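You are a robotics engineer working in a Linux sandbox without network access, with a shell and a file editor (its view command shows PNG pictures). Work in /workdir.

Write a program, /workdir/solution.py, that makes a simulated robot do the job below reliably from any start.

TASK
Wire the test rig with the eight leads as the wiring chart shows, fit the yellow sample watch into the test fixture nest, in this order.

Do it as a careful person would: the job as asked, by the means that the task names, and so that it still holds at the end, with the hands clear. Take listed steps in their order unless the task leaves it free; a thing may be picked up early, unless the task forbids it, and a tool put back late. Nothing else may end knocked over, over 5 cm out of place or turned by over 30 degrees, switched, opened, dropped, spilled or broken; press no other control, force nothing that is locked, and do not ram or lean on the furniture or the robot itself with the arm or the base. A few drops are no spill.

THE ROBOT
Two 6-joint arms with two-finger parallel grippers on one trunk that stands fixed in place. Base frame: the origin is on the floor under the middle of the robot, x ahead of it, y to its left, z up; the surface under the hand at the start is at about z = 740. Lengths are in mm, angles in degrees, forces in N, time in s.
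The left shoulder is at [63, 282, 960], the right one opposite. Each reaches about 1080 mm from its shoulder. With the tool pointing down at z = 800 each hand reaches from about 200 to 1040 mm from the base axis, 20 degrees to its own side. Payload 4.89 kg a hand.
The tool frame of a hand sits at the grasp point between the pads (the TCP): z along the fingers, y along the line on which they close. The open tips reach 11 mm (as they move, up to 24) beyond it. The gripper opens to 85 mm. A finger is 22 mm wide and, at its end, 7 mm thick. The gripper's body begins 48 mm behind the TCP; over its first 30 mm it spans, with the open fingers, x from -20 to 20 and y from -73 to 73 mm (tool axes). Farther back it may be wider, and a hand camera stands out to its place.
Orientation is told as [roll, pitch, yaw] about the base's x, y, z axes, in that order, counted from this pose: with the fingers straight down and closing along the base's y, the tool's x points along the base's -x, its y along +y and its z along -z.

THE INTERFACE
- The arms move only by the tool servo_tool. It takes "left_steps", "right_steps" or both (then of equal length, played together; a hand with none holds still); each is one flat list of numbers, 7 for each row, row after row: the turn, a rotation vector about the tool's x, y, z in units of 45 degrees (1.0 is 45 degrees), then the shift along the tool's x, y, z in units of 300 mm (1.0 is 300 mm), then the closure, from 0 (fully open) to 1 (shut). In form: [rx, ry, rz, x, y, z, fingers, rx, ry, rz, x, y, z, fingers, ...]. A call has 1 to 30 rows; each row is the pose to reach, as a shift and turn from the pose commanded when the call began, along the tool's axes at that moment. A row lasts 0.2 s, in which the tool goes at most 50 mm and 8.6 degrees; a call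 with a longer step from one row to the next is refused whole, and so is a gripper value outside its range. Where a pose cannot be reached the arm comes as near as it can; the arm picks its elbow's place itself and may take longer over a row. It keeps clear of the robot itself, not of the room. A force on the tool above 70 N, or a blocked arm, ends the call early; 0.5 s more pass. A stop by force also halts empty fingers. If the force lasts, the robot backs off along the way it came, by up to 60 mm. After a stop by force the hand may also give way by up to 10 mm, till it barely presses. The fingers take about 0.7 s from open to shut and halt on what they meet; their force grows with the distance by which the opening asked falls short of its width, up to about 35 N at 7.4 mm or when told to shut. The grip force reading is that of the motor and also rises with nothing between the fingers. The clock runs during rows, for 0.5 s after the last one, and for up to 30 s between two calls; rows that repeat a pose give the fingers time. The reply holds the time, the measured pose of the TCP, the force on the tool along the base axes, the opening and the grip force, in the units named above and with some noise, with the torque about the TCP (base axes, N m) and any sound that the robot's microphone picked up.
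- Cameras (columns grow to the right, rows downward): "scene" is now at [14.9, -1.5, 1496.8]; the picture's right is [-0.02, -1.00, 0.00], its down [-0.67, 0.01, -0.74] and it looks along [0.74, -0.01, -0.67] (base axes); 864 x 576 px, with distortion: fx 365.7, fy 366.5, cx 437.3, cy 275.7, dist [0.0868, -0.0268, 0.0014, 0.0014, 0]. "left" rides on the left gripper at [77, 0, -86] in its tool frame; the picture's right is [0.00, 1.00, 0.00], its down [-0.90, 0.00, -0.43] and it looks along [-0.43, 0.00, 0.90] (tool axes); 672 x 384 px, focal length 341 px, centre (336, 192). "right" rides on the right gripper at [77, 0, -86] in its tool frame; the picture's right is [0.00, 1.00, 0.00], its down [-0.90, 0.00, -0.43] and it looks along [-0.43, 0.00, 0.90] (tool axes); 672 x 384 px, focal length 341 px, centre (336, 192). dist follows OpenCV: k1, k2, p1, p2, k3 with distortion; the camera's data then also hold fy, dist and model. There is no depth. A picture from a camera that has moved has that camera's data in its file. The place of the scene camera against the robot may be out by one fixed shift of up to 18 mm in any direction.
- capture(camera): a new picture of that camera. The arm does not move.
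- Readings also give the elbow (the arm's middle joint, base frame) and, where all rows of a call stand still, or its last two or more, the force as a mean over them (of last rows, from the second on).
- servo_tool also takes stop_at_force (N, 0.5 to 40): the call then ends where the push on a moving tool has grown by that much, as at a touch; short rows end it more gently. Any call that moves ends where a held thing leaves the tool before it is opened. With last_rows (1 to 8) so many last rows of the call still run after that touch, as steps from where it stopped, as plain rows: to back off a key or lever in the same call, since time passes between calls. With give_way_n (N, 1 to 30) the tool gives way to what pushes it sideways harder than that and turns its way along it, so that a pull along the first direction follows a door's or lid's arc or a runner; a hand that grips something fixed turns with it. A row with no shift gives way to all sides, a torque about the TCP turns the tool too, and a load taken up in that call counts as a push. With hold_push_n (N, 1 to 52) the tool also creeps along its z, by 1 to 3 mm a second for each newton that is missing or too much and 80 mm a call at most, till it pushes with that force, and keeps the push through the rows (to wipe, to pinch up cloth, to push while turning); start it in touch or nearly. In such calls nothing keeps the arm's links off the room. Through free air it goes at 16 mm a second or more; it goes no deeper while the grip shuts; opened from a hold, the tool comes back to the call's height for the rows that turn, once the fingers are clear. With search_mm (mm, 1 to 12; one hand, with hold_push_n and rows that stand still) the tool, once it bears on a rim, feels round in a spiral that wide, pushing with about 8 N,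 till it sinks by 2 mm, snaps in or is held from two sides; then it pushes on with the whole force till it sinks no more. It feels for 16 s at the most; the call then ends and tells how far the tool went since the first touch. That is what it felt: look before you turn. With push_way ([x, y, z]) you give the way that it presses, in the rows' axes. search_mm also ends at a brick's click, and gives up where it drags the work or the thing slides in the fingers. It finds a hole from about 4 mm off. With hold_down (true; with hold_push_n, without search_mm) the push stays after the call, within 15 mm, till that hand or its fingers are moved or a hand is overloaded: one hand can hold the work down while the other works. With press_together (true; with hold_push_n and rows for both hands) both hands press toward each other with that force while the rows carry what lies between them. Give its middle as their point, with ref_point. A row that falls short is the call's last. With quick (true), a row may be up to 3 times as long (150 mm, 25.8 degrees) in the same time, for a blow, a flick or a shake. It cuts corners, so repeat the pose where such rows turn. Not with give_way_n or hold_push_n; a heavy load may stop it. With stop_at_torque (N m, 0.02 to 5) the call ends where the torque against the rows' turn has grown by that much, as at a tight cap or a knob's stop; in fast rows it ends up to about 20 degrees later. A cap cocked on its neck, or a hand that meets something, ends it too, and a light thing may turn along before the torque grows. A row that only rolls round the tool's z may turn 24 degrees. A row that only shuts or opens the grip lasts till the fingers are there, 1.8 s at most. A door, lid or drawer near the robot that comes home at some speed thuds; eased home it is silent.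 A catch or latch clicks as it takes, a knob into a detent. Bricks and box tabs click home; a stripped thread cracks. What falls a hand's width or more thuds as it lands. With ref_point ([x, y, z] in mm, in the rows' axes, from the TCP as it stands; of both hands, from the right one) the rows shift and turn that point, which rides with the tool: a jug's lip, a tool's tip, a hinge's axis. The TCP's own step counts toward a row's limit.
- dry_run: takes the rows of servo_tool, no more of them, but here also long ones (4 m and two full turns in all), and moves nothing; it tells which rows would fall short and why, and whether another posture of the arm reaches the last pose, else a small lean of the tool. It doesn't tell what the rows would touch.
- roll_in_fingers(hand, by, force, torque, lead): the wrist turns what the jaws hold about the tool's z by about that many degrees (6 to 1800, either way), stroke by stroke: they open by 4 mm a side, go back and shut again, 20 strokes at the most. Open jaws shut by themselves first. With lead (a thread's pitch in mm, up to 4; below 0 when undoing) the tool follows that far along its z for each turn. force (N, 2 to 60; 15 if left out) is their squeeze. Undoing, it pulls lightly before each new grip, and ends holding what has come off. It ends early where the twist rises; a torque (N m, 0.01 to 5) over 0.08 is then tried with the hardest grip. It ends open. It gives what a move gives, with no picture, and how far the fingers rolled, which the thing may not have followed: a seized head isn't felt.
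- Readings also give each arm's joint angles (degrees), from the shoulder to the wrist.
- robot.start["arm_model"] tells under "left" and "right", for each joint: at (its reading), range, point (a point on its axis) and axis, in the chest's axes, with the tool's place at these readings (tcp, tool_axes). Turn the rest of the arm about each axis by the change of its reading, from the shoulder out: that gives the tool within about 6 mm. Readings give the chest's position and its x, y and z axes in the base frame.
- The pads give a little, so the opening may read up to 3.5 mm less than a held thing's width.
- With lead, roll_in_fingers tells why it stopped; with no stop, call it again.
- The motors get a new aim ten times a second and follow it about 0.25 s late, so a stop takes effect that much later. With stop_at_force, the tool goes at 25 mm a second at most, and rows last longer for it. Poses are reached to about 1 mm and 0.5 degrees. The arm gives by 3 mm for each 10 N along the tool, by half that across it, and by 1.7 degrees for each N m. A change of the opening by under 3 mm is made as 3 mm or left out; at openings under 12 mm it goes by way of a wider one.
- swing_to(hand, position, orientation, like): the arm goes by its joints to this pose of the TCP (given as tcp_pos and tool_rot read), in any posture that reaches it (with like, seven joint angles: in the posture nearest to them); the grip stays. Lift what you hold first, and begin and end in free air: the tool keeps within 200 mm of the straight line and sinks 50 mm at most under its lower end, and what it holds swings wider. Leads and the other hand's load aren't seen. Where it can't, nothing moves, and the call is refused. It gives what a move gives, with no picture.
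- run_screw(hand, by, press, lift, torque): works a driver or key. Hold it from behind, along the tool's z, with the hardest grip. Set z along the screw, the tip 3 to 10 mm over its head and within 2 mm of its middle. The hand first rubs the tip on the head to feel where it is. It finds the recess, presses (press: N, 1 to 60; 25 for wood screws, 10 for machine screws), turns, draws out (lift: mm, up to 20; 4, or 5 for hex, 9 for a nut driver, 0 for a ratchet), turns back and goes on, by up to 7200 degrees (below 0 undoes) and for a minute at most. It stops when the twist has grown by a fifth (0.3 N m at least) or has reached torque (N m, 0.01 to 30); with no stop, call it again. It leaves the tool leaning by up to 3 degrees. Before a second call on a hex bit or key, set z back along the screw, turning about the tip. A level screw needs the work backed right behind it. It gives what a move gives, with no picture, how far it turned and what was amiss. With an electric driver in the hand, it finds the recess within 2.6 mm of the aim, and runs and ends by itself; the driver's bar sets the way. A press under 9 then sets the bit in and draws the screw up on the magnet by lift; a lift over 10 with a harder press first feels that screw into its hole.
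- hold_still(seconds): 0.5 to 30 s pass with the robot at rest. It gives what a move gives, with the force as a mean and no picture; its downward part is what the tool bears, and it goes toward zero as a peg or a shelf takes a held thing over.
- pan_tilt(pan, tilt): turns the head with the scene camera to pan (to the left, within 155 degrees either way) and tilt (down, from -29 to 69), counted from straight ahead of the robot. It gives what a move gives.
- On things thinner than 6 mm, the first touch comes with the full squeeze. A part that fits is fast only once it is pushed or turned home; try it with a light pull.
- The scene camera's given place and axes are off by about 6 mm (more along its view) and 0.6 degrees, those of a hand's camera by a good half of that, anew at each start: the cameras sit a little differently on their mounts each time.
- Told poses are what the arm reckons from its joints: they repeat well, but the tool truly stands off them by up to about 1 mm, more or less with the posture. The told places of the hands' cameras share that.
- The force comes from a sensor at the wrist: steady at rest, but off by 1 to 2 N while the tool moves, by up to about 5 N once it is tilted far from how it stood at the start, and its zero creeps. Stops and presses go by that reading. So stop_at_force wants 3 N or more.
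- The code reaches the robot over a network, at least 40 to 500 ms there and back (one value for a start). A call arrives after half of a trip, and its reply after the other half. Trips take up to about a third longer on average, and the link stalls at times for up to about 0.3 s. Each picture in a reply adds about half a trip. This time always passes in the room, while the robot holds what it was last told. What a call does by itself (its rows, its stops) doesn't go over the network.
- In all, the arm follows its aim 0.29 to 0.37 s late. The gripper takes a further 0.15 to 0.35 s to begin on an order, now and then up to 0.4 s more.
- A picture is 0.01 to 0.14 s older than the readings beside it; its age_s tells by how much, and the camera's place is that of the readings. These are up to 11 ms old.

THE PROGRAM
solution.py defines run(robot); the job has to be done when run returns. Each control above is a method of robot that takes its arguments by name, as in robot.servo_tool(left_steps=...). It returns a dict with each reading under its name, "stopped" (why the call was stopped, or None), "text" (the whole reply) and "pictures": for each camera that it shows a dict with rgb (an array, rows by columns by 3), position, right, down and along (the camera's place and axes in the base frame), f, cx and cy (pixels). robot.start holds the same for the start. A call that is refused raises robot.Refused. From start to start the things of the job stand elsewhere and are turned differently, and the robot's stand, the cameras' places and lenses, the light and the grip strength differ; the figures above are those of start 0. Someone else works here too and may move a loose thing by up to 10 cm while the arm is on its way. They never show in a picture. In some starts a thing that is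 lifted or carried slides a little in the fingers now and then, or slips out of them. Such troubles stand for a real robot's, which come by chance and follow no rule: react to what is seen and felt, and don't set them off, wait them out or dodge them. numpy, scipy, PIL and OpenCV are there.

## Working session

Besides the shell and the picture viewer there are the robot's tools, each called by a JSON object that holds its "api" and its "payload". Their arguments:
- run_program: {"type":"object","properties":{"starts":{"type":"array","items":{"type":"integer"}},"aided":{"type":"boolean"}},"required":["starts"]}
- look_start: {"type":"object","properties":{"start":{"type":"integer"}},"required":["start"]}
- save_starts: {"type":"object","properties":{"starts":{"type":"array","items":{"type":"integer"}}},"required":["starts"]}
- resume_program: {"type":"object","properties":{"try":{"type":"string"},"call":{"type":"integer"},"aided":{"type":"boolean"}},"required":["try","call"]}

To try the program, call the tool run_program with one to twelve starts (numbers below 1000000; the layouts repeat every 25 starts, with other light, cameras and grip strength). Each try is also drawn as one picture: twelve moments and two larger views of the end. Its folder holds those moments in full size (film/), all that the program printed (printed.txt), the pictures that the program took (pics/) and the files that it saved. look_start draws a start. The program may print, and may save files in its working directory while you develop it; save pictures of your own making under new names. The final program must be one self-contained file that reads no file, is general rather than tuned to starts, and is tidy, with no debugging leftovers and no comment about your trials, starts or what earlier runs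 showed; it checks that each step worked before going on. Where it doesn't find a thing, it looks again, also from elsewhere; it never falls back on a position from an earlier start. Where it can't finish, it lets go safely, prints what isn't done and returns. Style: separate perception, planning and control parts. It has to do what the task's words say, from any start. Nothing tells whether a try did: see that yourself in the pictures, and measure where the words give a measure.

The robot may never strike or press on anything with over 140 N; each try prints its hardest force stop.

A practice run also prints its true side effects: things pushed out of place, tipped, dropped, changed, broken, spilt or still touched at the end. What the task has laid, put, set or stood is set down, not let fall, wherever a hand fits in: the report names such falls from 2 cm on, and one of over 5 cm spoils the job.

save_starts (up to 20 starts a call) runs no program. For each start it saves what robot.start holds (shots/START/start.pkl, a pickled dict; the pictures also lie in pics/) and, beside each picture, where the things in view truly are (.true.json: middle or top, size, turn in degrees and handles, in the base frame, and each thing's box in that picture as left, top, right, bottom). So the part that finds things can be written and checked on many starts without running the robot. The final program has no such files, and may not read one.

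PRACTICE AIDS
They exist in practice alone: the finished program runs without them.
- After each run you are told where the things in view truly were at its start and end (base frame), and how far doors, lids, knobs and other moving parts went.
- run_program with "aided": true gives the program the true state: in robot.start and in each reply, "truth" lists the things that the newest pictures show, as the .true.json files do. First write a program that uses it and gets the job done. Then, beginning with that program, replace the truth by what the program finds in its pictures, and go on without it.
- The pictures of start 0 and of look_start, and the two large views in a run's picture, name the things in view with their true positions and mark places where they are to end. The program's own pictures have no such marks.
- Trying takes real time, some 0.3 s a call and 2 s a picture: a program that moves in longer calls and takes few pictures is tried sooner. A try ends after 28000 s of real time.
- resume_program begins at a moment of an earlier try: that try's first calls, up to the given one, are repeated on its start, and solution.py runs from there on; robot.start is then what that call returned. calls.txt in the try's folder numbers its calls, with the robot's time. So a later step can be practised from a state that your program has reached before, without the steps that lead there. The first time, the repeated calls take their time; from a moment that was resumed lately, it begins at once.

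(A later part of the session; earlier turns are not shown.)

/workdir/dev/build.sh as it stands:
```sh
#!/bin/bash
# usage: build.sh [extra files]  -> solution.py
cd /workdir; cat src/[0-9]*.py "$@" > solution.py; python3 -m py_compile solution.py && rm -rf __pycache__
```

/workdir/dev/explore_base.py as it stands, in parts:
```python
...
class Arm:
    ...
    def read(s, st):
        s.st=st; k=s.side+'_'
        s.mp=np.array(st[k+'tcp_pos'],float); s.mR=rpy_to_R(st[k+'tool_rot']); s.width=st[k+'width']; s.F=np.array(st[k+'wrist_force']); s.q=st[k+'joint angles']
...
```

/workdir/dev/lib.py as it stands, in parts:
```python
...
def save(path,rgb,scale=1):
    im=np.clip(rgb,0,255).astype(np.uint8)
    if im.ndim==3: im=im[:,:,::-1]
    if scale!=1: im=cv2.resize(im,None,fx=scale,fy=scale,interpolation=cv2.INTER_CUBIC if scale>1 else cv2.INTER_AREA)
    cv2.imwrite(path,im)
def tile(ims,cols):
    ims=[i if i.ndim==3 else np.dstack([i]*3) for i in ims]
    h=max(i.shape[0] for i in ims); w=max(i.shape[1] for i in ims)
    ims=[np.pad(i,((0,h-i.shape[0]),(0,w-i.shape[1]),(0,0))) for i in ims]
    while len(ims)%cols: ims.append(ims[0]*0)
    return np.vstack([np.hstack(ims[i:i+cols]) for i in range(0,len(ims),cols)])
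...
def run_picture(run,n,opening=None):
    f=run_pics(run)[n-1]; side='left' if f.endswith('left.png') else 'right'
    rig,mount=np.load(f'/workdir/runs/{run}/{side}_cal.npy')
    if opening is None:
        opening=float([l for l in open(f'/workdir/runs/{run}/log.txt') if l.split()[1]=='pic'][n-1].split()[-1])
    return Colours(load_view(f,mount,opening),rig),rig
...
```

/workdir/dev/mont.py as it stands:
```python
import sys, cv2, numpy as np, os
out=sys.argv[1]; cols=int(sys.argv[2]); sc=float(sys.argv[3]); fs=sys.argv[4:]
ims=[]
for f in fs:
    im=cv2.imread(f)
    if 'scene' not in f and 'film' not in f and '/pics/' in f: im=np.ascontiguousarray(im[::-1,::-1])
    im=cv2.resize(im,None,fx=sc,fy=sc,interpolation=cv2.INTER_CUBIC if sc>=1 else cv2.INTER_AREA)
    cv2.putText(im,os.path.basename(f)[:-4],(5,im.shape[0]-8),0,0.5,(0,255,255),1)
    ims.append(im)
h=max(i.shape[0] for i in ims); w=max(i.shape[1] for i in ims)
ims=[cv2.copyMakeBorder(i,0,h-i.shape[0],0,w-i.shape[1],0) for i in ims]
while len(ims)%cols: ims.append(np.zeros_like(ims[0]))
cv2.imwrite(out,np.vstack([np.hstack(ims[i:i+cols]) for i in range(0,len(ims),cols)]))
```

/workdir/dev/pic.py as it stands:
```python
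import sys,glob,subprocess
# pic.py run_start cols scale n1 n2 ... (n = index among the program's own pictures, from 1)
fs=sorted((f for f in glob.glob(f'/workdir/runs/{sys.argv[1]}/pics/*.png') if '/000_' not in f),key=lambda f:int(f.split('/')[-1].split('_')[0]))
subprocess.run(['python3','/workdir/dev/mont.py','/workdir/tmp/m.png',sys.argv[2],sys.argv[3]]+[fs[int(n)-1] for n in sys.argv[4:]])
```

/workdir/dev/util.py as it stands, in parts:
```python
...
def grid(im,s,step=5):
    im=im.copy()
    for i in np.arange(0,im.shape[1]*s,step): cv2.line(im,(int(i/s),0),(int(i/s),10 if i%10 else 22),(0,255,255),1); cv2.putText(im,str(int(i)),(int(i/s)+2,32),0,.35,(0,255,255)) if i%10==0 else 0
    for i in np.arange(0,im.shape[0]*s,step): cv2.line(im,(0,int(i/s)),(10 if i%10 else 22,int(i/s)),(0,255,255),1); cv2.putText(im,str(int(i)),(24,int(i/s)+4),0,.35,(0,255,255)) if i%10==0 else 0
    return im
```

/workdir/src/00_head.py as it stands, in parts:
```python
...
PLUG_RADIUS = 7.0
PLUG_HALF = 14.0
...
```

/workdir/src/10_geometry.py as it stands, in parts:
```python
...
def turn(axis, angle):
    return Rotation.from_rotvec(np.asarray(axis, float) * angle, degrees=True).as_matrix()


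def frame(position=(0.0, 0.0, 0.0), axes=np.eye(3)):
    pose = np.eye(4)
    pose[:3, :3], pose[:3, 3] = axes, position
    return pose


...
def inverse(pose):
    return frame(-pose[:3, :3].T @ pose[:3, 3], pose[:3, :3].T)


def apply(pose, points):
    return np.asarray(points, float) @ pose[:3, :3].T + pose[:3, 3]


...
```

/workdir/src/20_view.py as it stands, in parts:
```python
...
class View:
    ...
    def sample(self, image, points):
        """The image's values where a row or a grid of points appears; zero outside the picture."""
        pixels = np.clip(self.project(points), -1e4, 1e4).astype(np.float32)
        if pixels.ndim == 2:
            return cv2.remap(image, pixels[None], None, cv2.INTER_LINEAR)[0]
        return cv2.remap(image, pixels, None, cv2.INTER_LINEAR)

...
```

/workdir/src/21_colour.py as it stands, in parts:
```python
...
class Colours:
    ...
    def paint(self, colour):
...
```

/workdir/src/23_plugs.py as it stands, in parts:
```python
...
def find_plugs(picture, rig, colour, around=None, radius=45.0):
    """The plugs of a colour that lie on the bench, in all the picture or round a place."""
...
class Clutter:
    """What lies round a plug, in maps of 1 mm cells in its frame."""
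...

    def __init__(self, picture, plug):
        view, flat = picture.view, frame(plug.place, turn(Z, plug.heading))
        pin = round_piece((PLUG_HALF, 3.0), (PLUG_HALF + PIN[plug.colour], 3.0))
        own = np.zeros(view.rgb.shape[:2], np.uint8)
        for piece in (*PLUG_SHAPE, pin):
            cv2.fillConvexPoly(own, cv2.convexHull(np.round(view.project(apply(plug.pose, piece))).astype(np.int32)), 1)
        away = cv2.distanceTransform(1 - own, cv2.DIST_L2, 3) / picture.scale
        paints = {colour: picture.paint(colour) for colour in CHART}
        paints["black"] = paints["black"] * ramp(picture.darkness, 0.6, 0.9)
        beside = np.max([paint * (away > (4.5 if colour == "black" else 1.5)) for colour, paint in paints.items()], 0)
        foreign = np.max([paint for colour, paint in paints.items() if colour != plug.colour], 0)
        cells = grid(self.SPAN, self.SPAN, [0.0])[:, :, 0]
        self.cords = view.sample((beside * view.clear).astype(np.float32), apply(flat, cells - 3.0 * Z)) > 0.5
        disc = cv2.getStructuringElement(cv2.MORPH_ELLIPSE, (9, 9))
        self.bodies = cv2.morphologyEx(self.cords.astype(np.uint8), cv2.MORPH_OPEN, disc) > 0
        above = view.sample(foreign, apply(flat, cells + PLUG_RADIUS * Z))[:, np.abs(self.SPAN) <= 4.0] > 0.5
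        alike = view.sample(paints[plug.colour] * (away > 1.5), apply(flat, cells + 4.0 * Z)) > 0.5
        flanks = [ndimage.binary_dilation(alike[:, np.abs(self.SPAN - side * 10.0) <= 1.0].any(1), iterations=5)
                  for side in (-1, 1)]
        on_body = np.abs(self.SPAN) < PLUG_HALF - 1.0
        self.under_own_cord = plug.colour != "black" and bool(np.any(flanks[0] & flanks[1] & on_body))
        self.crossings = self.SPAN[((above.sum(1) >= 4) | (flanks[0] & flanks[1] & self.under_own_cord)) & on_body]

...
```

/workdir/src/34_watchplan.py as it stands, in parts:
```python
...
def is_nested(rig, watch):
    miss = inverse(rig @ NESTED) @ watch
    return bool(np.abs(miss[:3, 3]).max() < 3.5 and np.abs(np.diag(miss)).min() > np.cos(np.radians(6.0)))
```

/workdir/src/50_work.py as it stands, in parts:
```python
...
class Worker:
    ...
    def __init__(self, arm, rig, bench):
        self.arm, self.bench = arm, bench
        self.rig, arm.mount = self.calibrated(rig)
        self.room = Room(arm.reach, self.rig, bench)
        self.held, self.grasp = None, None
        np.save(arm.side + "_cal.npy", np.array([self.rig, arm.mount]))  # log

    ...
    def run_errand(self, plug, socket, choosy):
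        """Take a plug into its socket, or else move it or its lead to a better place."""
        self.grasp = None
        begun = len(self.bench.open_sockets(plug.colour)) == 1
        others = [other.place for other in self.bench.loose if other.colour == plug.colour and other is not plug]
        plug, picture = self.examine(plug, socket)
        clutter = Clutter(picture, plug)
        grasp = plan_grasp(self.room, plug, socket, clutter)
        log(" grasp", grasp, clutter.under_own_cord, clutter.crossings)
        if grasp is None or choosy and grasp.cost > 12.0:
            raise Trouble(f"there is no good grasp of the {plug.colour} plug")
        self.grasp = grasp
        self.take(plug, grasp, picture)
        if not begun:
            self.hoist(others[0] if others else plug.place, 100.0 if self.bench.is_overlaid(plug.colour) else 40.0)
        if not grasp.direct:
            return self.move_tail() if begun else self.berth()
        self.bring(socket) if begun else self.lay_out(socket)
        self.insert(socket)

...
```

```bash
cd /workdir && awk '/ pic /{n++} {print n, $0}' runs/028_start2010/log.txt | awk '($1>=79 && $1<=81)||($1>=157 && $1<=174)' | grep -v " pic \|watch [01]\|seating\|needs" | sed 's/stopped in row.*asked; the//' | cut -c1-190; python3 dev/pic.py 028_start2010 2 1 80 81 158 159 173 174
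```

```text
79  958 survey right bla(649,-18,-79) bla(669,2,-90) blu(691,-353,-99) blu(726,-16,77) whi(775,-110,-172) whi(782,-153,-173) gre(764,-453,176) gre(766,-408,176) pur(788,-250,-162) pur(773,-2
79  959 PLUG black [649.3 -18.3 747.6] -79 -> fixture bat- left 0.1
79  965   astray [ 0.4 -0.4 -2.6] [-0.6 -0.4  0.1]
79  968   astray [-0.7 -0.9  2. ] [0.8 0.9 0.6]
80  968  seen [648.3 -18.6 746.8] -78 0.98 moved [-1.  -0.3 -0.8]
80  968  grasp Grasp(twist=0.0, lean=10.0, along=-3.0, opening=24.0, shallow=False, direct=True, cost=1.0) False []
81  970  fit [-0.  -0.4 -1.4] height -1.4 pitch 2.1 0.95
81  975   STOP  c [646.5 -12.4 775.9] [ 0.6 -0.3  0.4]
81  975  down True tips 10.5 [-0.5 -0.4 10.7]
81  975 TROUBLE the fingers came down on something beside the black plug
157 2072 survey right bla(649,-18,-79) bla(669,2,-89) gaps {} 14
157 2072 PLUG black [669.2   1.6 747.6] -89 -> supply - left 0.7
157 2080   astray [ 2.1  0.7 -0.6] [ 0.2 -0.3 -0.3]
158 2081  seen [668.1   1.5 746.7] -89 0.96 moved [-1.  -0.1 -0.9]
158 2081  grasp Grasp(twist=0.0, lean=10.0, along=-3.0, opening=24.0, shallow=False, direct=True, cost=1.0) False []
159 2083  fit [ 0.  -0.2 -0.9] height -0.9 pitch 2.9 0.95
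159 2087   STOP  c [669.1   8.3 773.9] [1.2 0.5 1.7]
159 2088  down True tips 8.6 [0.  0.1 8. ]
159 2088 TROUBLE the fingers came down on something beside the black plug
164 2109 survey left bla(650,-16,-76) bla(669,2,-89) gaps {} 14
164 2109 PLUG black [650.1 -15.9 746.7] -76 -> fixture bat- left 4.9
165 2115  seen [648.5 -18.1 746.7] -76 0.98 moved [-1.6 -2.3  0. ]
165 2115  grasp Grasp(twist=0.0, lean=10.0, along=-12.0, opening=24.0, shallow=False, direct=True, cost=1.81) False []
166 2117  fit [-0.1 -0.1 -0.2] height -0.2 pitch 1.7 0.97
166 2121   STOP  c [645.2  -3.3 773.9] [-0.1 -0.1 -0.5]
166 2122  down True tips 8.6 [0.3 0.2 8.6]
166 2122 TROUBLE the fingers came down on something beside the black plug
171 2142 survey left bla(650,-16,-76) bla(670,3,-88) gaps {} 14
171 2142 PLUG black [669.6   3.5 746.7] -88 -> supply - left 5.4
172 2148  seen [668.1   1.4 746.7] -88 0.95 moved [-1.5 -2.1  0. ]
172 2148  grasp Grasp(twist=0.0, lean=10.0, along=-12.0, opening=24.0, shallow=False, direct=True, cost=1.81) False []
173 2150  fit [ 0.1 -0.3 -0.9] height -0.9 pitch 2.9 0.96
173 2155  down True tips -0.0 [ 0.3 -0.3 -0.2]
173 2156  width 14.0 [0. 0. 0.]
173 2194  tail to [688.2 112.8 746.3] -129 0.63
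174 2253  held [-11.5  -0.   21.8] slide -1.3 pitch 0.0 0.26
174 2260  poke (0.0, 0.0) depth 2.6 load [-13.2   0.5   2.5] off [-0.1 -0.2]
174 2263  push 0.0 gap 4.2 load [-26.    1.    0.6] off [-0.4 -2.1]
174 2265  push 0.0 gap 2.6 load [-26.3   1.2   0.7] off [-0.3 -2.4]
174 2267  push 3.0 gap 1.3 load [-28.1   1.4  -0.7] off [-0.2 -2.4]
174 2269    heard: snap
174 2269  push 6.0 gap -2.8 load [-18.7   0.4  -1.3] off [-0.3 -2.5]
174 2271  push 6.0 gap -2.8 load [-18.3   0.1  -1.1] off [-0.3 -2.5]
```

View /workdir/tmp/m.png

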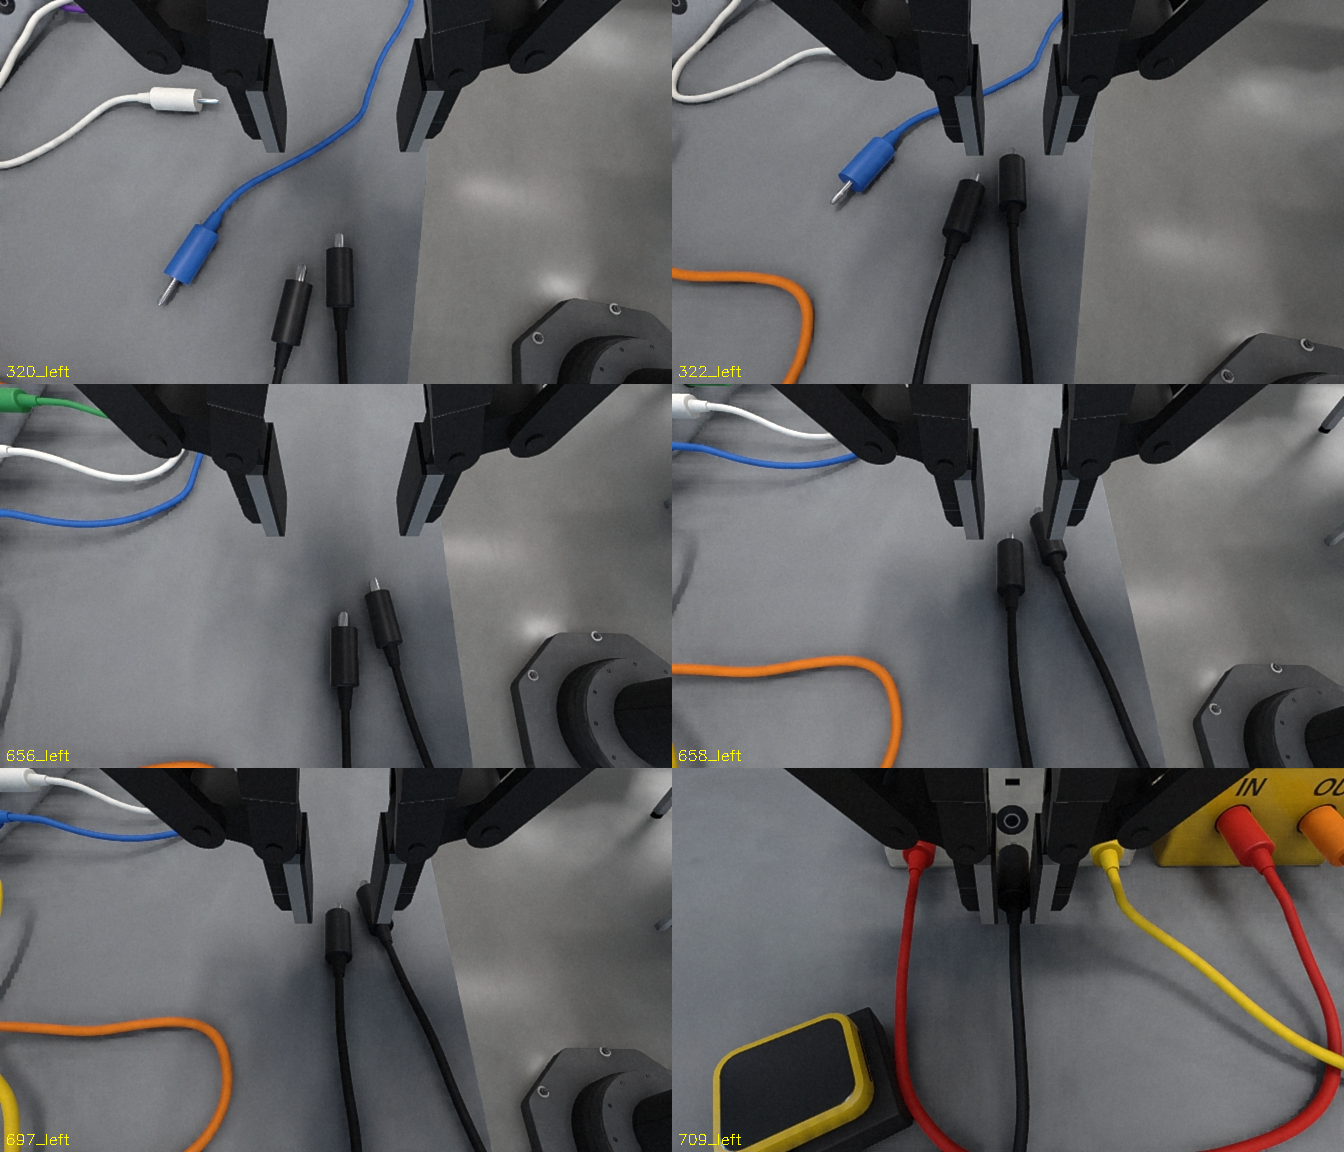

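```bash
cd /workdir && grep -h -B1 "watch at (array(\[3\|watch at (array(\[2" runs/0[23]*/log.txt | grep -v "^--" | paste - - | awk '{$1="";print}' | sed 's/[0-9]* watch at (array//' | sort | uniq | tail -50 | cut -c1-70 | paste - - ; cat > tmp/t2.py <<'E'
exec(open('/workdir/dev/lib.py').read())
name='028_start2010'; ims=[]
for n,pl in ((80,[648,-18,747]),(158,[668,1,747]),(165,[648,-18,747])):
    p,rig=run_picture(name,n); F=find_plugs(p,rig,'black',np.array(pl),45); print([(f.place,f.likeness) for f in F])
    f=min(F,key=lambda f:np.linalg.norm(f.place-pl)); c=Clutter(p,f)
    cells=apply(frame(f.place,turn(Z,f.heading)),grid(c.SPAN,c.SPAN,[0.])[:,:,0])
    ims+=[p.view.sample(p.view.rgb,cells),p.view.sample(p.darkness,cells)*200,p.view.sample(p.paint('black'),cells)*255,c.cords*255,c.bodies*255]
save('/workdir/tmp/m2.png',tile(ims,5),2)
E
python3 tmp/t2.py
```

```text
 tilt [ 6.2 -0.5] 0.98 ([33.9, 0. , 71.5]), 0)	 tilt [-1.7 -0.3] 0.99 ([33.2, 0.7, 68.4]), 0)
 tilt [-1.7 -0.3] 1.0 ([32.9, 0.5, 68.8]), 0)	 tilt [-1.8 -0.2] 0.94 ([32.3, 0.6, 68.7]), 1)
 tilt [-1.8 -0.2] 0.95 ([33.1, 0.6, 68.1]), 1)	 tilt [-1.8 -0.2] 0.96 ([32.3, 0.5, 68.5]), 0)
 tilt [-1.8 -0.2] 0.97 ([33.2, 0.3, 68.9]), 0)	 tilt [-1.8 -0.2] 0.98 ([33.5, 0.1, 68.1]), 0)
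 tilt [-1.8 -0.4] 0.94 ([33.5, -0.3, 68.6]), 0)	 tilt [-1.8 -0.4] 0.97 ([33.3, -0.6, 69. ]), 0)
 tilt [-1.9 -0.2] 0.95 ([32.4, 0.5, 68.4]), 0)	 tilt [-1.9 -0.2] 0.97 ([33.3, 0. , 68.8]), 0)
 tilt [-1.9 -0.2] 0.99 ([33.2, -0.4, 68.8]), 0)	 tilt [-1.9 -0.2] 0.99 ([33.4, 0.1, 68.1]), 0)
 tilt [-1.9 -0.2] 1.0 ([32.9, -0.3, 68.5]), 0)	 tilt [-1.9 -0.3] 0.95 ([32.1, 0.8, 69.1]), 0)
 tilt [-1.9 -0.3] 1.0 ([33.7, -0.1, 68.3]), 0)	 tilt [-1.9 -0.4] 0.96 ([33.2, -0.2, 67.8]), 0)
 tilt [-2. -0.2] 0.95 ([32.3, -0.4, 69. ]), -1)	 tilt [-2. -0.2] 0.95 ([33.4, 1.2, 68.5]), 0)
 tilt [-2. -0.3] 0.98 ([32.5, -0.2, 68.3]), 0)	 tilt [-2. -0.3] 0.98 ([32.6, 0.2, 68.6]), 0)
 tilt [-2. -0.4] 0.95 ([33.3, 0. , 68.4]), 0)	 tilt [-2. -0.5] 1.0 ([33. , -0.5, 67.8]), 0)
 tilt [-2.1 -0.1] 0.96 ([32.1, -0.1, 68. ]), 0)	 tilt [-2.1 -0.1] 0.97 ([32.1, 0.7, 69.4]), 0)
 tilt [-2.1 -0.2] 0.95 ([32.7, 0.2, 68.9]), 1)	 tilt [-2.1 -0.3] 0.95 ([32.6, -0.1, 69. ]), -1)
 tilt [-2.1 -0.3] 0.95 ([33.5, 0.7, 68.4]), 0)	 tilt [-2.1 -0.4] 0.93 ([32.7, 0.7, 68.1]), 1)
 tilt [-2.2 -0.3] 0.97 ([31.9, 1.1, 69. ]), 0)	 tilt [-2.2 0. ] 0.95 ([33.9, -0. , 68.3]), 0)
 tilt [10.3 0.2] 0.9 ([29.2, 1. , 71. ]), 180)	
[(array([648.3, -18.6, 746.8]), np.float64(0.9804713772377)), (array([667.4,   1.6, 746.7]), np.float64(0.9627032458782195))]
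[(array([648.5, -18.2, 746.8]), np.float64(0.9751655810645649)), (array([668.1,   1.5, 746.7]), np.float64(0.9584207056090235))]
[(array([648.5, -18.1, 746.7]), np.float64(0.9810471177101134)), (array([667.7,   1.6, 746.7]), np.float64(0.9636478841304779))]
```

View /workdir/tmp/m2.png

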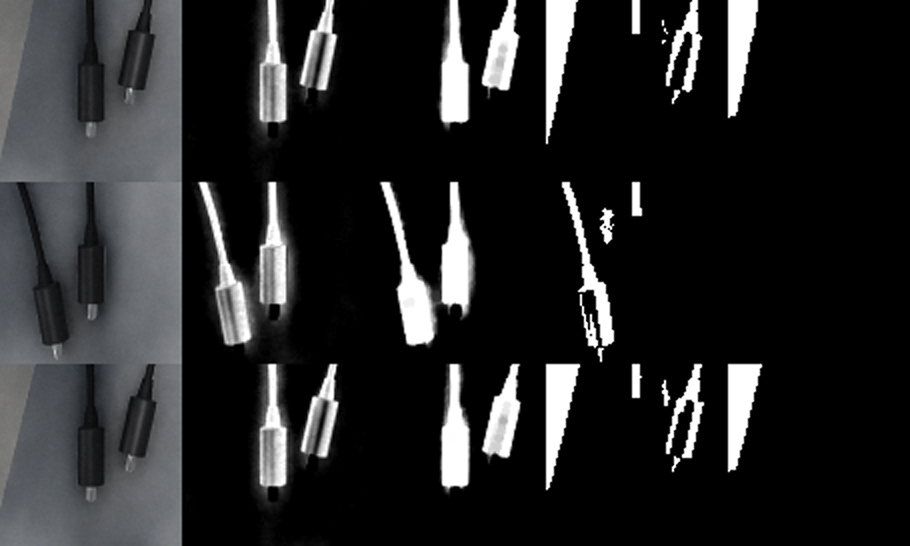

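```bash
cd /workdir && python3 - <<'E'
def sub(path,a,b):
    t=open(path).read(); assert t.count(a)==1,(path,a,t.count(a)); open(path,'w').write(t.replace(a,b))
sub('src/34_watchplan.py','''    return bool(np.abs(miss[:3, 3]).max() < 3.5 and np.abs(np.diag(miss)).min() > np.cos(np.radians(6.0)))''',
'''    square = np.abs(np.diag(miss)).min() > np.cos(np.radians(4.5))
    return bool(square and np.all(np.abs(miss[:3, 3]) < [3.0, 3.0, 2.5]))''')
p='src/23_plugs.py'
sub(p,'''    def __init__(self, picture, plug):
        view, flat''','''    def __init__(self, picture, rig, plug):
        view, flat''')
sub(p,'''        above = view.sample(foreign''','''        for glossy in find_plugs(picture, rig, "black", plug.place):
            if glossy.likeness > 0.8 and np.linalg.norm(glossy.place - plug.place) > 12.0:
                local = apply(inverse(glossy.pose) @ flat, cells)
                self.bodies |= np.all(np.abs(local[..., :2]) < [PLUG_HALF, PLUG_RADIUS], -1)
        above = view.sample(foreign''')
sub('src/50_work.py','Clutter(picture, plug)','Clutter(picture, self.rig, plug)')
E
sed -i 's/Clutter(p,f)/Clutter(p,rig,f); print([(a,min(clutter_costs(c,a),key=lambda w:w[2])) for a in (-12,-6,-3,0,4,9)])/' tmp/t2.py; python3 tmp/t2.py | grep -v array; python3 dev/final.py; ./dev/build.sh
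```

```text
[(-12, (18.0, False, 3.36)), (-6, (18.0, False, 3.36)), (-3, (18.0, False, 3.36)), (0, (18.0, False, 3.36)), (4, (18.0, False, 3.36)), (9, (18.0, False, 0.36))]
[(-12, (24.0, False, 1.0)), (-6, (24.0, False, 3.0)), (-3, (21.0, False, 3.09)), (0, (21.0, False, 3.09)), (4, (21.0, False, 3.09)), (9, (18.0, False, 3.36))]
[(-12, (21.0, False, 3.09)), (-6, (21.0, False, 3.09)), (-3, (21.0, False, 3.09)), (0, (21.0, False, 3.09)), (4, (21.0, False, 3.09)), (9, (21.0, False, 3.09))]
2195 lines []
```

{"api": "run_program", "payload": {"starts": [3002,3003,3004,3005,3007,3008,3009,3010,3011,3012,3019,3023]}}

```text
start 3002: the program ran to its end; ended at 1669 s after 703 calls; force stops 0; side effects: none; picture: runs/033_start3002/film.png
truly, at the start (base frame, mm): red lead middle [851.0, 226.0, 743.0]; red plug middle [766.0, 263.0, 747.0], turned -68.0 degrees; red plug middle [782.0, 223.0, 747.0], turned -68.0 degrees; black lead middle [775.0, 58.0, 743.0]; black plug middle [663.0, 50.0, 747.0], turned -53.0 degrees; black plug middle [690.0, 15.0, 747.0], turned -53.0 degrees; yellow lead middle [792.0, 327.0, 743.0]; yellow plug middle [698.0, 382.0, 747.0], turned -109.0 degrees; yellow plug middle [684.0, 341.0, 747.0], turned -109.0 degrees; orange lead middle [853.0, 125.0, 743.0]; orange plug middle [766.0, 121.0, 747.0], turned -69.0 degrees; orange plug middle [781.0, 80.0, 747.0], turned -69.0 degrees; blue lead middle [839.0, -253.0, 743.0]; blue plug middle [731.0, -246.0, 747.0], turned -73.0 degrees; blue plug middle [744.0, -288.0, 747.0], turned -73.0 degrees; white lead middle [859.0, -64.0, 743.0]
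truly, at the end (base frame, mm): red lead middle [809.0, 315.0, 754.0]; red plug middle [886.0, 221.0, 770.0], turned 90.0 degrees; red plug middle [886.0, 372.0, 770.0], turned 91.0 degrees; black lead middle [809.0, 204.0, 756.0]; black plug middle [886.0, 69.0, 770.0], turned 90.0 degrees; black plug middle [886.0, 330.0, 770.0], turned 90.0 degrees; yellow lead middle [808.0, 157.0, 754.0]; yellow plug middle [886.0, 27.0, 770.0], turned 90.0 degrees; yellow plug middle [886.0, 288.0, 770.0], turned 90.0 degrees; orange lead middle [801.0, 146.0, 752.0]; orange plug middle [886.0, 111.0, 770.0], turned 90.0 degrees; orange plug middle [886.0, 179.0, 770.0], turned 90.0 degrees; blue lead middle [793.0, -105.0, 752.0]; blue plug middle [888.0, -209.0, 770.0], turned 90.0 degrees; blue plug middle [888.0, -15.0, 770.0], turned 91.0 degrees; white lead middle [801.0, -155.0, 751.0]
All eight leads are wired and the watch is in its nest.

start 3003: the program ran to its end; ended at 1441 s after 607 calls; force stops 0; side effects: ts black lead a on the floor; ts black lead b on the floor; picture: runs/033_start3003/film.png
truly, at the start (base frame, mm): red lead middle [861.0, 259.0, 758.0]; red plug middle [781.0, 212.0, 747.0], turned -67.0 degrees; red plug middle [798.0, 172.0, 747.0], turned -67.0 degrees; black lead middle [865.0, -16.0, 751.0]; black plug middle [784.0, -18.0, 747.0], turned -70.0 degrees; black plug middle [799.0, -60.0, 747.0], turned -70.0 degrees; yellow lead middle [800.0, 300.0, 743.0]; yellow plug middle [691.0, 306.0, 747.0], turned -82.0 degrees; yellow plug middle [697.0, 263.0, 747.0], turned -82.0 degrees; orange lead middle [825.0, 120.0, 743.0]; orange plug middle [724.0, 79.0, 747.0], turned -56.0 degrees; orange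 plug middle [748.0, 43.0, 747.0], turned -56.0 degrees; blue lead middle [778.0, -372.0, 743.0]; blue plug middle [696.0, -297.0, 747.0], turned -121.0 degrees; blue plug middle [673.0, -335.0, 747.0], turned -121.0 degrees; white lead middle [779.0, -71.0, 743.0]
truly, at the end (base frame, mm): red lead middle [789.0, 235.0, 758.0]; red plug middle [886.0, 171.0, 770.0], turned 90.0 degrees; red plug middle [886.0, 322.0, 770.0], turned 90.0 degrees; black lead middle [479.0, 8.0, 7.0]; black plug middle [450.0, -78.0, 7.0], turned -6.0 degrees; black plug middle [480.0, -56.0, 7.0], turned -15.0 degrees; yellow lead middle [807.0, 108.0, 758.0]; yellow plug middle [886.0, -23.0, 770.0], turned 90.0 degrees; yellow plug middle [886.0, 238.0, 770.0], turned 90.0 degrees; orange lead middle [782.0, 101.0, 752.0]; orange plug middle [886.0, 61.0, 770.0], turned 90.0 degrees; orange plug middle [886.0, 129.0, 770.0], turned 90.0 degrees; blue lead middle [792.0, -160.0, 755.0]; blue plug middle [888.0, -259.0, 770.0], turned 90.0 degrees; blue plug middle [888.0, -65.0, 770.0], turned 90.0 degrees; white lead middle [791.0, -204.0, 754.0]
Not done: supply -; fixture bat-; its nest

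start 3004: the program ran to its end; ended at 1635 s after 658 calls; force stops 0; side effects: none; picture: runs/033_start3004/film.png
truly, at the start (base frame, mm): red lead middle [851.0, 233.0, 743.0]; red plug middle [758.0, 261.0, 747.0], turned -88.0 degrees; red plug middle [759.0, 217.0, 747.0], turned -88.0 degrees; black lead middle [805.0, 91.0, 743.0]; black plug middle [702.0, 58.0, 747.0], turned -61.0 degrees; black plug middle [723.0, 19.0, 747.0], turned -61.0 degrees; yellow lead middle [840.0, 330.0, 743.0]; yellow plug middle [753.0, 347.0, 747.0], turned -106.0 degrees; yellow plug middle [741.0, 304.0, 747.0], turned -106.0 degrees; orange lead middle [849.0, 157.0, 746.0]; orange plug middle [757.0, 185.0, 747.0], turned -94.0 degrees; orange plug middle [754.0, 141.0, 747.0], turned -94.0 degrees; blue lead middle [870.0, -277.0, 776.0]; blue plug middle [788.0, -236.0, 747.0], turned -103.0 degrees; blue plug middle [777.0, -279.0, 747.0], turned -103.0 degrees; white lead middle [814.0, -57.0, 743.0]
truly, at the end (base frame, mm): red lead middle [793.0, 304.0, 753.0]; red plug middle [886.0, 221.0, 770.0], turned 90.0 degrees; red plug middle [886.0, 372.0, 770.0], turned 90.0 degrees; black lead middle [808.0, 201.0, 754.0]; black plug middle [886.0, 69.0, 770.0], turned 90.0 degrees; black plug middle [886.0, 330.0, 770.0], turned 91.0 degrees; yellow lead middle [815.0, 150.0, 761.0]; yellow plug middle [886.0, 27.0, 770.0], turned 90.0 degrees; yellow plug middle [886.0, 288.0, 770.0], turned 90.0 degrees; orange lead middle [791.0, 146.0, 754.0]; orange plug middle [886.0, 111.0, 770.0], turned 90.0 degrees; orange plug middle [886.0, 179.0, 770.0], turned 90.0 degrees; blue lead middle [796.0, -111.0, 751.0]; blue plug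 middle [888.0, -209.0, 770.0], turned 90.0 degrees; blue plug middle [888.0, -15.0, 770.0], turned 90.0 degrees; white lead middle [791.0, -153.0, 757.0]
All eight leads are wired and the watch is in its nest.

start 3005: the program ran to its end; ended at 1865 s after 698 calls; force stops 0; side effects: none; picture: runs/033_start3005/film.png
truly, at the start (base frame, mm): red lead middle [845.0, 215.0, 743.0]; red plug middle [777.0, 221.0, 747.0], turned -122.0 degrees; red plug middle [754.0, 183.0, 747.0], turned -122.0 degrees; black lead middle [860.0, 33.0, 748.0]; black plug middle [801.0, 42.0, 747.0], turned -115.0 degrees; black plug middle [782.0, 2.0, 747.0], turned -115.0 degrees; yellow lead middle [778.0, 343.0, 743.0]; yellow plug middle [674.0, 373.0, 747.0], turned -94.0 degrees; yellow plug middle [670.0, 329.0, 747.0], turned -94.0 degrees; orange lead middle [816.0, 136.0, 743.0]; orange plug middle [707.0, 138.0, 747.0], turned -80.0 degrees; orange plug middle [715.0, 95.0, 747.0], turned -80.0 degrees; blue lead middle [837.0, -263.0, 743.0]; blue plug middle [736.0, -243.0, 747.0], turned -96.0 degrees; blue plug middle [731.0, -287.0, 747.0], turned -96.0 degrees; white lead middle [858.0, -66.0, 746.0]
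truly, at the end (base frame, mm): red lead middle [805.0, 271.0, 755.0]; red plug middle [886.0, 221.0, 770.0], turned 90.0 degrees; red plug middle [886.0, 372.0, 770.0], turned 90.0 degrees; black lead middle [816.0, 204.0, 759.0]; black plug middle [886.0, 69.0, 770.0], turned 90.0 degrees; black plug middle [886.0, 330.0, 770.0], turned 90.0 degrees; yellow lead middle [808.0, 157.0, 756.0]; yellow plug middle [886.0, 27.0, 770.0], turned 89.0 degrees; yellow plug middle [886.0, 288.0, 770.0], turned 90.0 degrees; orange lead middle [782.0, 140.0, 754.0]; orange plug middle [886.0, 111.0, 770.0], turned 90.0 degrees; orange plug middle [886.0, 179.0, 770.0], turned 90.0 degrees; blue lead middle [793.0, -114.0, 752.0]; blue plug middle [888.0, -209.0, 770.0], turned 90.0 degrees; blue plug middle [888.0, -15.0, 770.0], turned 90.0 degrees; white lead middle [800.0, -149.0, 756.0]
All eight leads are wired and the watch is in its nest.

start 3007: the program ran to its end; ended at 1661 s after 672 calls; force stops 0; side effects: none; picture: runs/033_start3007/film.png
truly, at the start (base frame, mm): red lead middle [844.0, 171.0, 743.0]; red plug middle [748.0, 189.0, 747.0], turned -94.0 degrees; red plug middle [744.0, 145.0, 747.0], turned -94.0 degrees; black lead middle [840.0, 7.0, 744.0]; black plug middle [737.0, 10.0, 747.0], turned -80.0 degrees; black plug middle [745.0, -33.0, 747.0], turned -80.0 degrees; yellow lead middle [791.0, 325.0, 743.0]; yellow plug middle [682.0, 306.0, 747.0], turned -63.0 degrees; yellow plug middle [702.0, 267.0, 747.0], turned -63.0 degrees; orange lead middle [759.0, 16.0, 743.0]; orange plug middle [651.0, 28.0, 747.0], turned -85.0 degrees; orange plug middle [655.0, -16.0, 747.0], turned -85.0 degrees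; blue lead middle [870.0, -314.0, 743.0]; blue plug middle [806.0, -359.0, 747.0], turned -81.0 degrees; blue plug middle [813.0, -403.0, 747.0], turned -81.0 degrees; white lead middle [820.0, -157.0, 743.0]
truly, at the end (base frame, mm): red lead middle [791.0, 239.0, 751.0]; red plug middle [886.0, 171.0, 770.0], turned 90.0 degrees; red plug middle [886.0, 322.0, 770.0], turned 91.0 degrees; black lead middle [808.0, 151.0, 753.0]; black plug middle [886.0, 19.0, 770.0], turned 90.0 degrees; black plug middle [886.0, 280.0, 770.0], turned 90.0 degrees; yellow lead middle [808.0, 108.0, 755.0]; yellow plug middle [886.0, -23.0, 770.0], turned 89.0 degrees; yellow plug middle [886.0, 238.0, 770.0], turned 90.0 degrees; orange lead middle [782.0, 92.0, 754.0]; orange plug middle [886.0, 61.0, 770.0], turned 90.0 degrees; orange plug middle [886.0, 129.0, 770.0], turned 90.0 degrees; blue lead middle [796.0, -176.0, 755.0]; blue plug middle [888.0, -259.0, 770.0], turned 90.0 degrees; blue plug middle [888.0, -65.0, 770.0], turned 90.0 degrees; white lead middle [792.0, -203.0, 753.0]
All eight leads are wired and the watch is in its nest.

start 3008: the program ran to its end; ended at 1750 s after 698 calls; force stops 0; side effects: none; picture: runs/033_start3008/film.png
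truly, at the start (base frame, mm): red lead middle [848.0, 228.0, 743.0]; red plug middle [749.0, 237.0, 747.0], turned -77.0 degrees; red plug middle [759.0, 194.0, 747.0], turned -77.0 degrees; black lead middle [852.0, 28.0, 744.0]; black plug middle [770.0, 78.0, 747.0], turned -108.0 degrees; black plug middle [757.0, 36.0, 747.0], turned -108.0 degrees; yellow lead middle [766.0, 269.0, 743.0]; yellow plug middle [679.0, 277.0, 747.0], turned -116.0 degrees; yellow plug middle [660.0, 238.0, 747.0], turned -116.0 degrees; orange lead middle [800.0, 138.0, 743.0]; orange plug middle [694.0, 163.0, 747.0], turned -92.0 degrees; orange plug middle [693.0, 119.0, 747.0], turned -92.0 degrees; blue lead middle [784.0, -273.0, 743.0]; blue plug middle [683.0, -229.0, 747.0], turned -102.0 degrees; blue plug middle [673.0, -272.0, 747.0], turned -102.0 degrees; white lead middle [770.0, -5.0, 743.0]
truly, at the end (base frame, mm): red lead middle [792.0, 303.0, 751.0]; red plug middle [886.0, 221.0, 770.0], turned 90.0 degrees; red plug middle [886.0, 372.0, 770.0], turned 90.0 degrees; black lead middle [812.0, 198.0, 752.0]; black plug middle [886.0, 69.0, 770.0], turned 90.0 degrees; black plug middle [886.0, 330.0, 770.0], turned 90.0 degrees; yellow lead middle [810.0, 153.0, 757.0]; yellow plug middle [886.0, 27.0, 770.0], turned 90.0 degrees; yellow plug middle [886.0, 288.0, 770.0], turned 90.0 degrees; orange lead middle [782.0, 138.0, 754.0]; orange plug middle [886.0, 111.0, 770.0], turned 90.0 degrees; orange plug middle [886.0, 179.0, 770.0], turned 90.0 degrees; blue lead middle [792.0, -110.0, 753.0]; blue plug middle [888.0, -209.0, 770.0], turned 89.0 degrees; blue plug middle [888.0, -15.0, 770.0], turned 90.0 degrees; white lead middle [792.0, -154.0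, 754.0]
All eight leads are wired and the watch is in its nest.

start 3009: the program ran to its end; ended at 1614 s after 646 calls; force stops 0; side effects: none; picture: runs/033_start3009/film.png
truly, at the start (base frame, mm): red lead middle [860.0, 227.0, 743.0]; red plug middle [790.0, 262.0, 747.0], turned -116.0 degrees; red plug middle [771.0, 223.0, 747.0], turned -116.0 degrees; black lead middle [854.0, 138.0, 747.0]; black plug middle [768.0, 173.0, 747.0], turned -98.0 degrees; black plug middle [761.0, 130.0, 747.0], turned -98.0 degrees; yellow lead middle [795.0, 383.0, 743.0]; yellow plug middle [685.0, 399.0, 747.0], turned -75.0 degrees; yellow plug middle [696.0, 357.0, 747.0], turned -75.0 degrees; orange lead middle [769.0, 45.0, 743.0]; orange plug middle [690.0, 121.0, 747.0], turned -122.0 degrees; orange plug middle [667.0, 83.0, 747.0], turned -122.0 degrees; blue lead middle [854.0, -265.0, 743.0]; blue plug middle [760.0, -252.0, 747.0], turned -89.0 degrees; blue plug middle [761.0, -296.0, 747.0], turned -89.0 degrees; white lead middle [846.0, -57.0, 743.0]
truly, at the end (base frame, mm): red lead middle [798.0, 287.0, 753.0]; red plug middle [886.0, 221.0, 770.0], turned 90.0 degrees; red plug middle [886.0, 372.0, 770.0], turned 90.0 degrees; black lead middle [812.0, 198.0, 752.0]; black plug middle [886.0, 69.0, 770.0], turned 89.0 degrees; black plug middle [886.0, 330.0, 770.0], turned 90.0 degrees; yellow lead middle [809.0, 159.0, 754.0]; yellow plug middle [886.0, 27.0, 770.0], turned 90.0 degrees; yellow plug middle [886.0, 288.0, 770.0], turned 90.0 degrees; orange lead middle [782.0, 140.0, 754.0]; orange plug middle [886.0, 111.0, 770.0], turned 90.0 degrees; orange plug middle [886.0, 179.0, 770.0], turned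 90.0 degrees; blue lead middle [797.0, -117.0, 753.0]; blue plug middle [888.0, -209.0, 770.0], turned 90.0 degrees; blue plug middle [888.0, -15.0, 770.0], turned 90.0 degrees; white lead middle [800.0, -140.0, 750.0]
All eight leads are wired and the watch is in its nest.

start 3010: the program ran to its end; ended at 1667 s after 676 calls; force stops 0; side effects: none; picture: runs/033_start3010/film.png
truly, at the start (base frame, mm): red lead middle [852.0, 185.0, 743.0]; red plug middle [764.0, 224.0, 747.0], turned -98.0 degrees; red plug middle [757.0, 180.0, 747.0], turned -98.0 degrees; black lead middle [801.0, -34.0, 744.0]; black plug middle [699.0, -13.0, 747.0], turned -90.0 degrees; black plug middle [690.0, -54.0, 747.0], turned -91.0 degrees; yellow lead middle [786.0, 305.0, 743.0]; yellow plug middle [686.0, 349.0, 747.0], turned -72.0 degrees; yellow plug middle [700.0, 307.0, 747.0], turned -72.0 degrees; orange lead middle [793.0, 11.0, 744.0]; orange plug middle [726.0, 99.0, 747.0], turned -131.0 degrees; orange plug middle [701.0, 65.0, 747.0], turned -128.0 degrees; blue lead middle [854.0, -316.0, 743.0]; blue plug middle [767.0, -299.0, 747.0], turned -101.0 degrees; blue plug middle [758.0, -342.0, 747.0], turned -101.0 degrees; white lead middle [859.0, -117.0, 747.0]
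truly, at the end (base frame, mm): red lead middle [793.0, 244.0, 751.0]; red plug middle [886.0, 171.0, 770.0], turned 90.0 degrees; red plug middle [886.0, 322.0, 770.0], turned 90.0 degrees; black lead middle [807.0, 149.0, 762.0]; black plug middle [886.0, 280.0, 770.0], turned -90.0 degrees; black plug middle [886.0, 19.0, 770.0], turned -90.0 degrees; yellow lead middle [815.0, 114.0, 759.0]; yellow plug middle [886.0, -23.0, 770.0], turned 90.0 degrees; yellow plug middle [886.0, 238.0, 770.0], turned 90.0 degrees; orange lead middle [783.0, 87.0, 752.0]; orange plug middle [886.0, 61.0, 770.0], turned 90.0 degrees; orange plug middle [886.0, 129.0, 770.0], turned 90.0 degrees; blue lead middle [798.0, -166.0, 752.0]; blue plug middle [888.0, -259.0, 770.0], turned 90.0 degrees; blue plug middle [888.0, -65.0, 770.0], turned 90.0 degrees; white lead middle [800.0, -202.0, 751.0]
All eight leads are wired and the watch is in its nest.

start 3011: the program ran to its end; ended at 1636 s after 666 calls; force stops 0; side effects: none; picture: runs/033_start3011/film.png
truly, at the start (base frame, mm): red lead middle [872.0, 235.0, 743.0]; red plug middle [804.0, 229.0, 747.0], turned -80.0 degrees; red plug middle [811.0, 185.0, 747.0], turned -80.0 degrees; black lead middle [870.0, 12.0, 743.0]; black plug middle [811.0, -20.0, 747.0], turned -96.0 degrees; black plug middle [807.0, -64.0, 747.0], turned -96.0 degrees; yellow lead middle [832.0, 388.0, 743.0]; yellow plug middle [728.0, 411.0, 747.0], turned -59.0 degrees; yellow plug middle [751.0, 373.0, 747.0], turned -59.0 degrees; orange lead middle [762.0, 163.0, 743.0]; orange plug middle [653.0, 164.0, 747.0], turned -79.0 degrees; orange plug middle [662.0, 121.0, 747.0], turned -79.0 degrees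; blue lead middle [822.0, -210.0, 743.0]; blue plug middle [711.0, -219.0, 747.0], turned -73.0 degrees; blue plug middle [724.0, -261.0, 747.0], turned -73.0 degrees; white lead middle [774.0, -48.0, 743.0]
truly, at the end (base frame, mm): red lead middle [809.0, 290.0, 754.0]; red plug middle [886.0, 221.0, 770.0], turned 90.0 degrees; red plug middle [886.0, 372.0, 770.0], turned 90.0 degrees; black lead middle [813.0, 193.0, 760.0]; black plug middle [886.0, 69.0, 770.0], turned 90.0 degrees; black plug middle [886.0, 330.0, 770.0], turned 90.0 degrees; yellow lead middle [808.0, 161.0, 757.0]; yellow plug middle [886.0, 27.0, 770.0], turned 90.0 degrees; yellow plug middle [886.0, 288.0, 770.0], turned 90.0 degrees; orange lead middle [783.0, 144.0, 751.0]; orange plug middle [886.0, 111.0, 770.0], turned 90.0 degrees; orange plug middle [886.0, 179.0, 770.0], turned 90.0 degrees; blue lead middle [792.0, -111.0, 754.0]; blue plug middle [888.0, -209.0, 770.0], turned 90.0 degrees; blue plug middle [888.0, -15.0, 770.0], turned 90.0 degrees; white lead middle [793.0, -146.0, 753.0]
All eight leads are wired and the watch is in its nest.

start 3012: the program ran to its end; ended at 1731 s after 693 calls; force stops 0; side effects: none; picture: runs/033_start3012/film.png
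truly, at the start (base frame, mm): red lead middle [858.0, 248.0, 776.0]; red plug middle [765.0, 274.0, 747.0], turned -88.0 degrees; red plug middle [770.0, 239.0, 747.0], turned -89.0 degrees; black lead middle [783.0, 88.0, 743.0]; black plug middle [674.0, 96.0, 747.0], turned -83.0 degrees; black plug middle [680.0, 53.0, 747.0], turned -83.0 degrees; yellow lead middle [784.0, 317.0, 743.0]; yellow plug middle [689.0, 371.0, 747.0], turned -108.0 degrees; yellow plug middle [675.0, 329.0, 747.0], turned -108.0 degrees; orange lead middle [842.0, 177.0, 743.0]; orange plug middle [740.0, 169.0, 747.0], turned -71.0 degrees; orange plug middle [755.0, 127.0, 747.0], turned -71.0 degrees; blue lead middle [853.0, -199.0, 743.0]; blue plug middle [761.0, -169.0, 747.0], turned -65.0 degrees; blue plug middle [780.0, -209.0, 747.0], turned -65.0 degrees; white lead middle [770.0, -52.0, 743.0]
truly, at the end (base frame, mm): red lead middle [789.0, 350.0, 752.0]; red plug middle [886.0, 271.0, 770.0], turned 90.0 degrees; red plug middle [886.0, 422.0, 770.0], turned 90.0 degrees; black lead middle [807.0, 251.0, 759.0]; black plug middle [886.0, 119.0, 770.0], turned 90.0 degrees; black plug middle [886.0, 380.0, 770.0], turned 90.0 degrees; yellow lead middle [808.0, 207.0, 754.0]; yellow plug middle [886.0, 77.0, 770.0], turned 89.0 degrees; yellow plug middle [886.0, 338.0, 770.0], turned 91.0 degrees; orange lead middle [788.0, 198.0, 753.0]; orange plug middle [886.0, 161.0, 770.0], turned 90.0 degrees; orange plug middle [886.0, 229.0, 770.0], turned 90.0 degrees; blue lead middle [801.0, -47.0, 753.0]; blue plug middle [888.0, -159.0, 770.0], turned 90.0 degrees; blue plug middle [888.0, 35.0, 770.0], turned 90.0 degrees; white lead middle [792.0, -102.0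, 754.0]
All eight leads are wired and the watch is in its nest.

start 3019: the program ran to its end; ended at 1579 s after 629 calls; force stops 0; side effects: none; picture: runs/033_start3019/film.png
truly, at the start (base frame, mm): red lead middle [790.0, 216.0, 743.0]; red plug middle [682.0, 229.0, 747.0], turned -85.0 degrees; red plug middle [686.0, 185.0, 747.0], turned -85.0 degrees; black lead middle [858.0, 48.0, 777.0]; black plug middle [760.0, 65.0, 747.0], turned -82.0 degrees; black plug middle [766.0, 22.0, 747.0], turned -82.0 degrees; yellow lead middle [764.0, 332.0, 743.0]; yellow plug middle [656.0, 313.0, 747.0], turned -69.0 degrees; yellow plug middle [672.0, 272.0, 747.0], turned -69.0 degrees; orange lead middle [777.0, 63.0, 743.0]; orange plug middle [678.0, 110.0, 747.0], turned -104.0 degrees; orange plug middle [668.0, 67.0, 747.0], turned -104.0 degrees; blue lead middle [789.0, -258.0, 743.0]; blue plug middle [686.0, -216.0, 747.0], turned -101.0 degrees; blue plug middle [678.0, -260.0, 747.0], turned -101.0 degrees; white lead middle [837.0, -70.0, 748.0]
truly, at the end (base frame, mm): red lead middle [786.0, 295.0, 755.0]; red plug middle [886.0, 221.0, 770.0], turned 90.0 degrees; red plug middle [886.0, 372.0, 770.0], turned 90.0 degrees; black lead middle [809.0, 203.0, 752.0]; black plug middle [886.0, 69.0, 770.0], turned 90.0 degrees; black plug middle [886.0, 330.0, 770.0], turned 90.0 degrees; yellow lead middle [807.0, 158.0, 758.0]; yellow plug middle [886.0, 27.0, 770.0], turned 90.0 degrees; yellow plug middle [886.0, 288.0, 770.0], turned 91.0 degrees; orange lead middle [782.0, 150.0, 753.0]; orange plug middle [886.0, 111.0, 770.0], turned 90.0 degrees; orange plug middle [886.0, 179.0, 770.0], turned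 90.0 degrees; blue lead middle [792.0, -111.0, 753.0]; blue plug middle [888.0, -209.0, 770.0], turned 90.0 degrees; blue plug middle [888.0, -15.0, 770.0], turned 90.0 degrees; white lead middle [820.0, -149.0, 755.0]
All eight leads are wired and the watch is in its nest.

start 3023: the program ran to its end; ended at 1919 s after 729 calls; force stops 0; side effects: none; picture: runs/033_start3023/film.png
truly, at the start (base frame, mm): red lead middle [863.0, 227.0, 743.0]; red plug middle [794.0, 237.0, 747.0], turned -111.0 degrees; red plug middle [778.0, 196.0, 747.0], turned -111.0 degrees; black lead middle [819.0, 44.0, 743.0]; black plug middle [715.0, 74.0, 747.0], turned -95.0 degrees; black plug middle [711.0, 30.0, 747.0], turned -95.0 degrees; yellow lead middle [772.0, 359.0, 743.0]; yellow plug middle [662.0, 363.0, 747.0], turned -77.0 degrees; yellow plug middle [672.0, 320.0, 747.0], turned -77.0 degrees; orange lead middle [768.0, 165.0, 743.0]; orange plug middle [662.0, 200.0, 747.0], turned -79.0 degrees; orange plug middle [670.0, 157.0, 747.0], turned -79.0 degrees; blue lead middle [870.0, -307.0, 784.0]; blue plug middle [785.0, -266.0, 747.0], turned -100.0 degrees; blue plug middle [778.0, -310.0, 747.0], turned -100.0 degrees; white lead middle [781.0, -30.0, 743.0]
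truly, at the end (base frame, mm): red lead middle [797.0, 281.0, 754.0]; red plug middle [886.0, 221.0, 770.0], turned 90.0 degrees; red plug middle [886.0, 372.0, 770.0], turned 91.0 degrees; black lead middle [808.0, 200.0, 754.0]; black plug middle [886.0, 69.0, 770.0], turned 89.0 degrees; black plug middle [886.0, 330.0, 770.0], turned 91.0 degrees; yellow lead middle [808.0, 158.0, 755.0]; yellow plug middle [886.0, 27.0, 770.0], turned 90.0 degrees; yellow plug middle [886.0, 288.0, 770.0], turned 91.0 degrees; orange lead middle [791.0, 175.0, 754.0]; orange plug middle [886.0, 111.0, 770.0], turned 90.0 degrees; orange plug middle [885.0, 179.0, 771.0], turned 90.0 degrees; blue lead middle [804.0, -125.0, 761.0]; blue plug middle [888.0, -15.0, 770.0], turned 88.0 degrees; blue plug middle [888.0, -209.0, 770.0], turned -90.0 degrees; white lead middle [791.0, -156.0, 758.0]
All eight leads are wired and the watch is in its nest.
```

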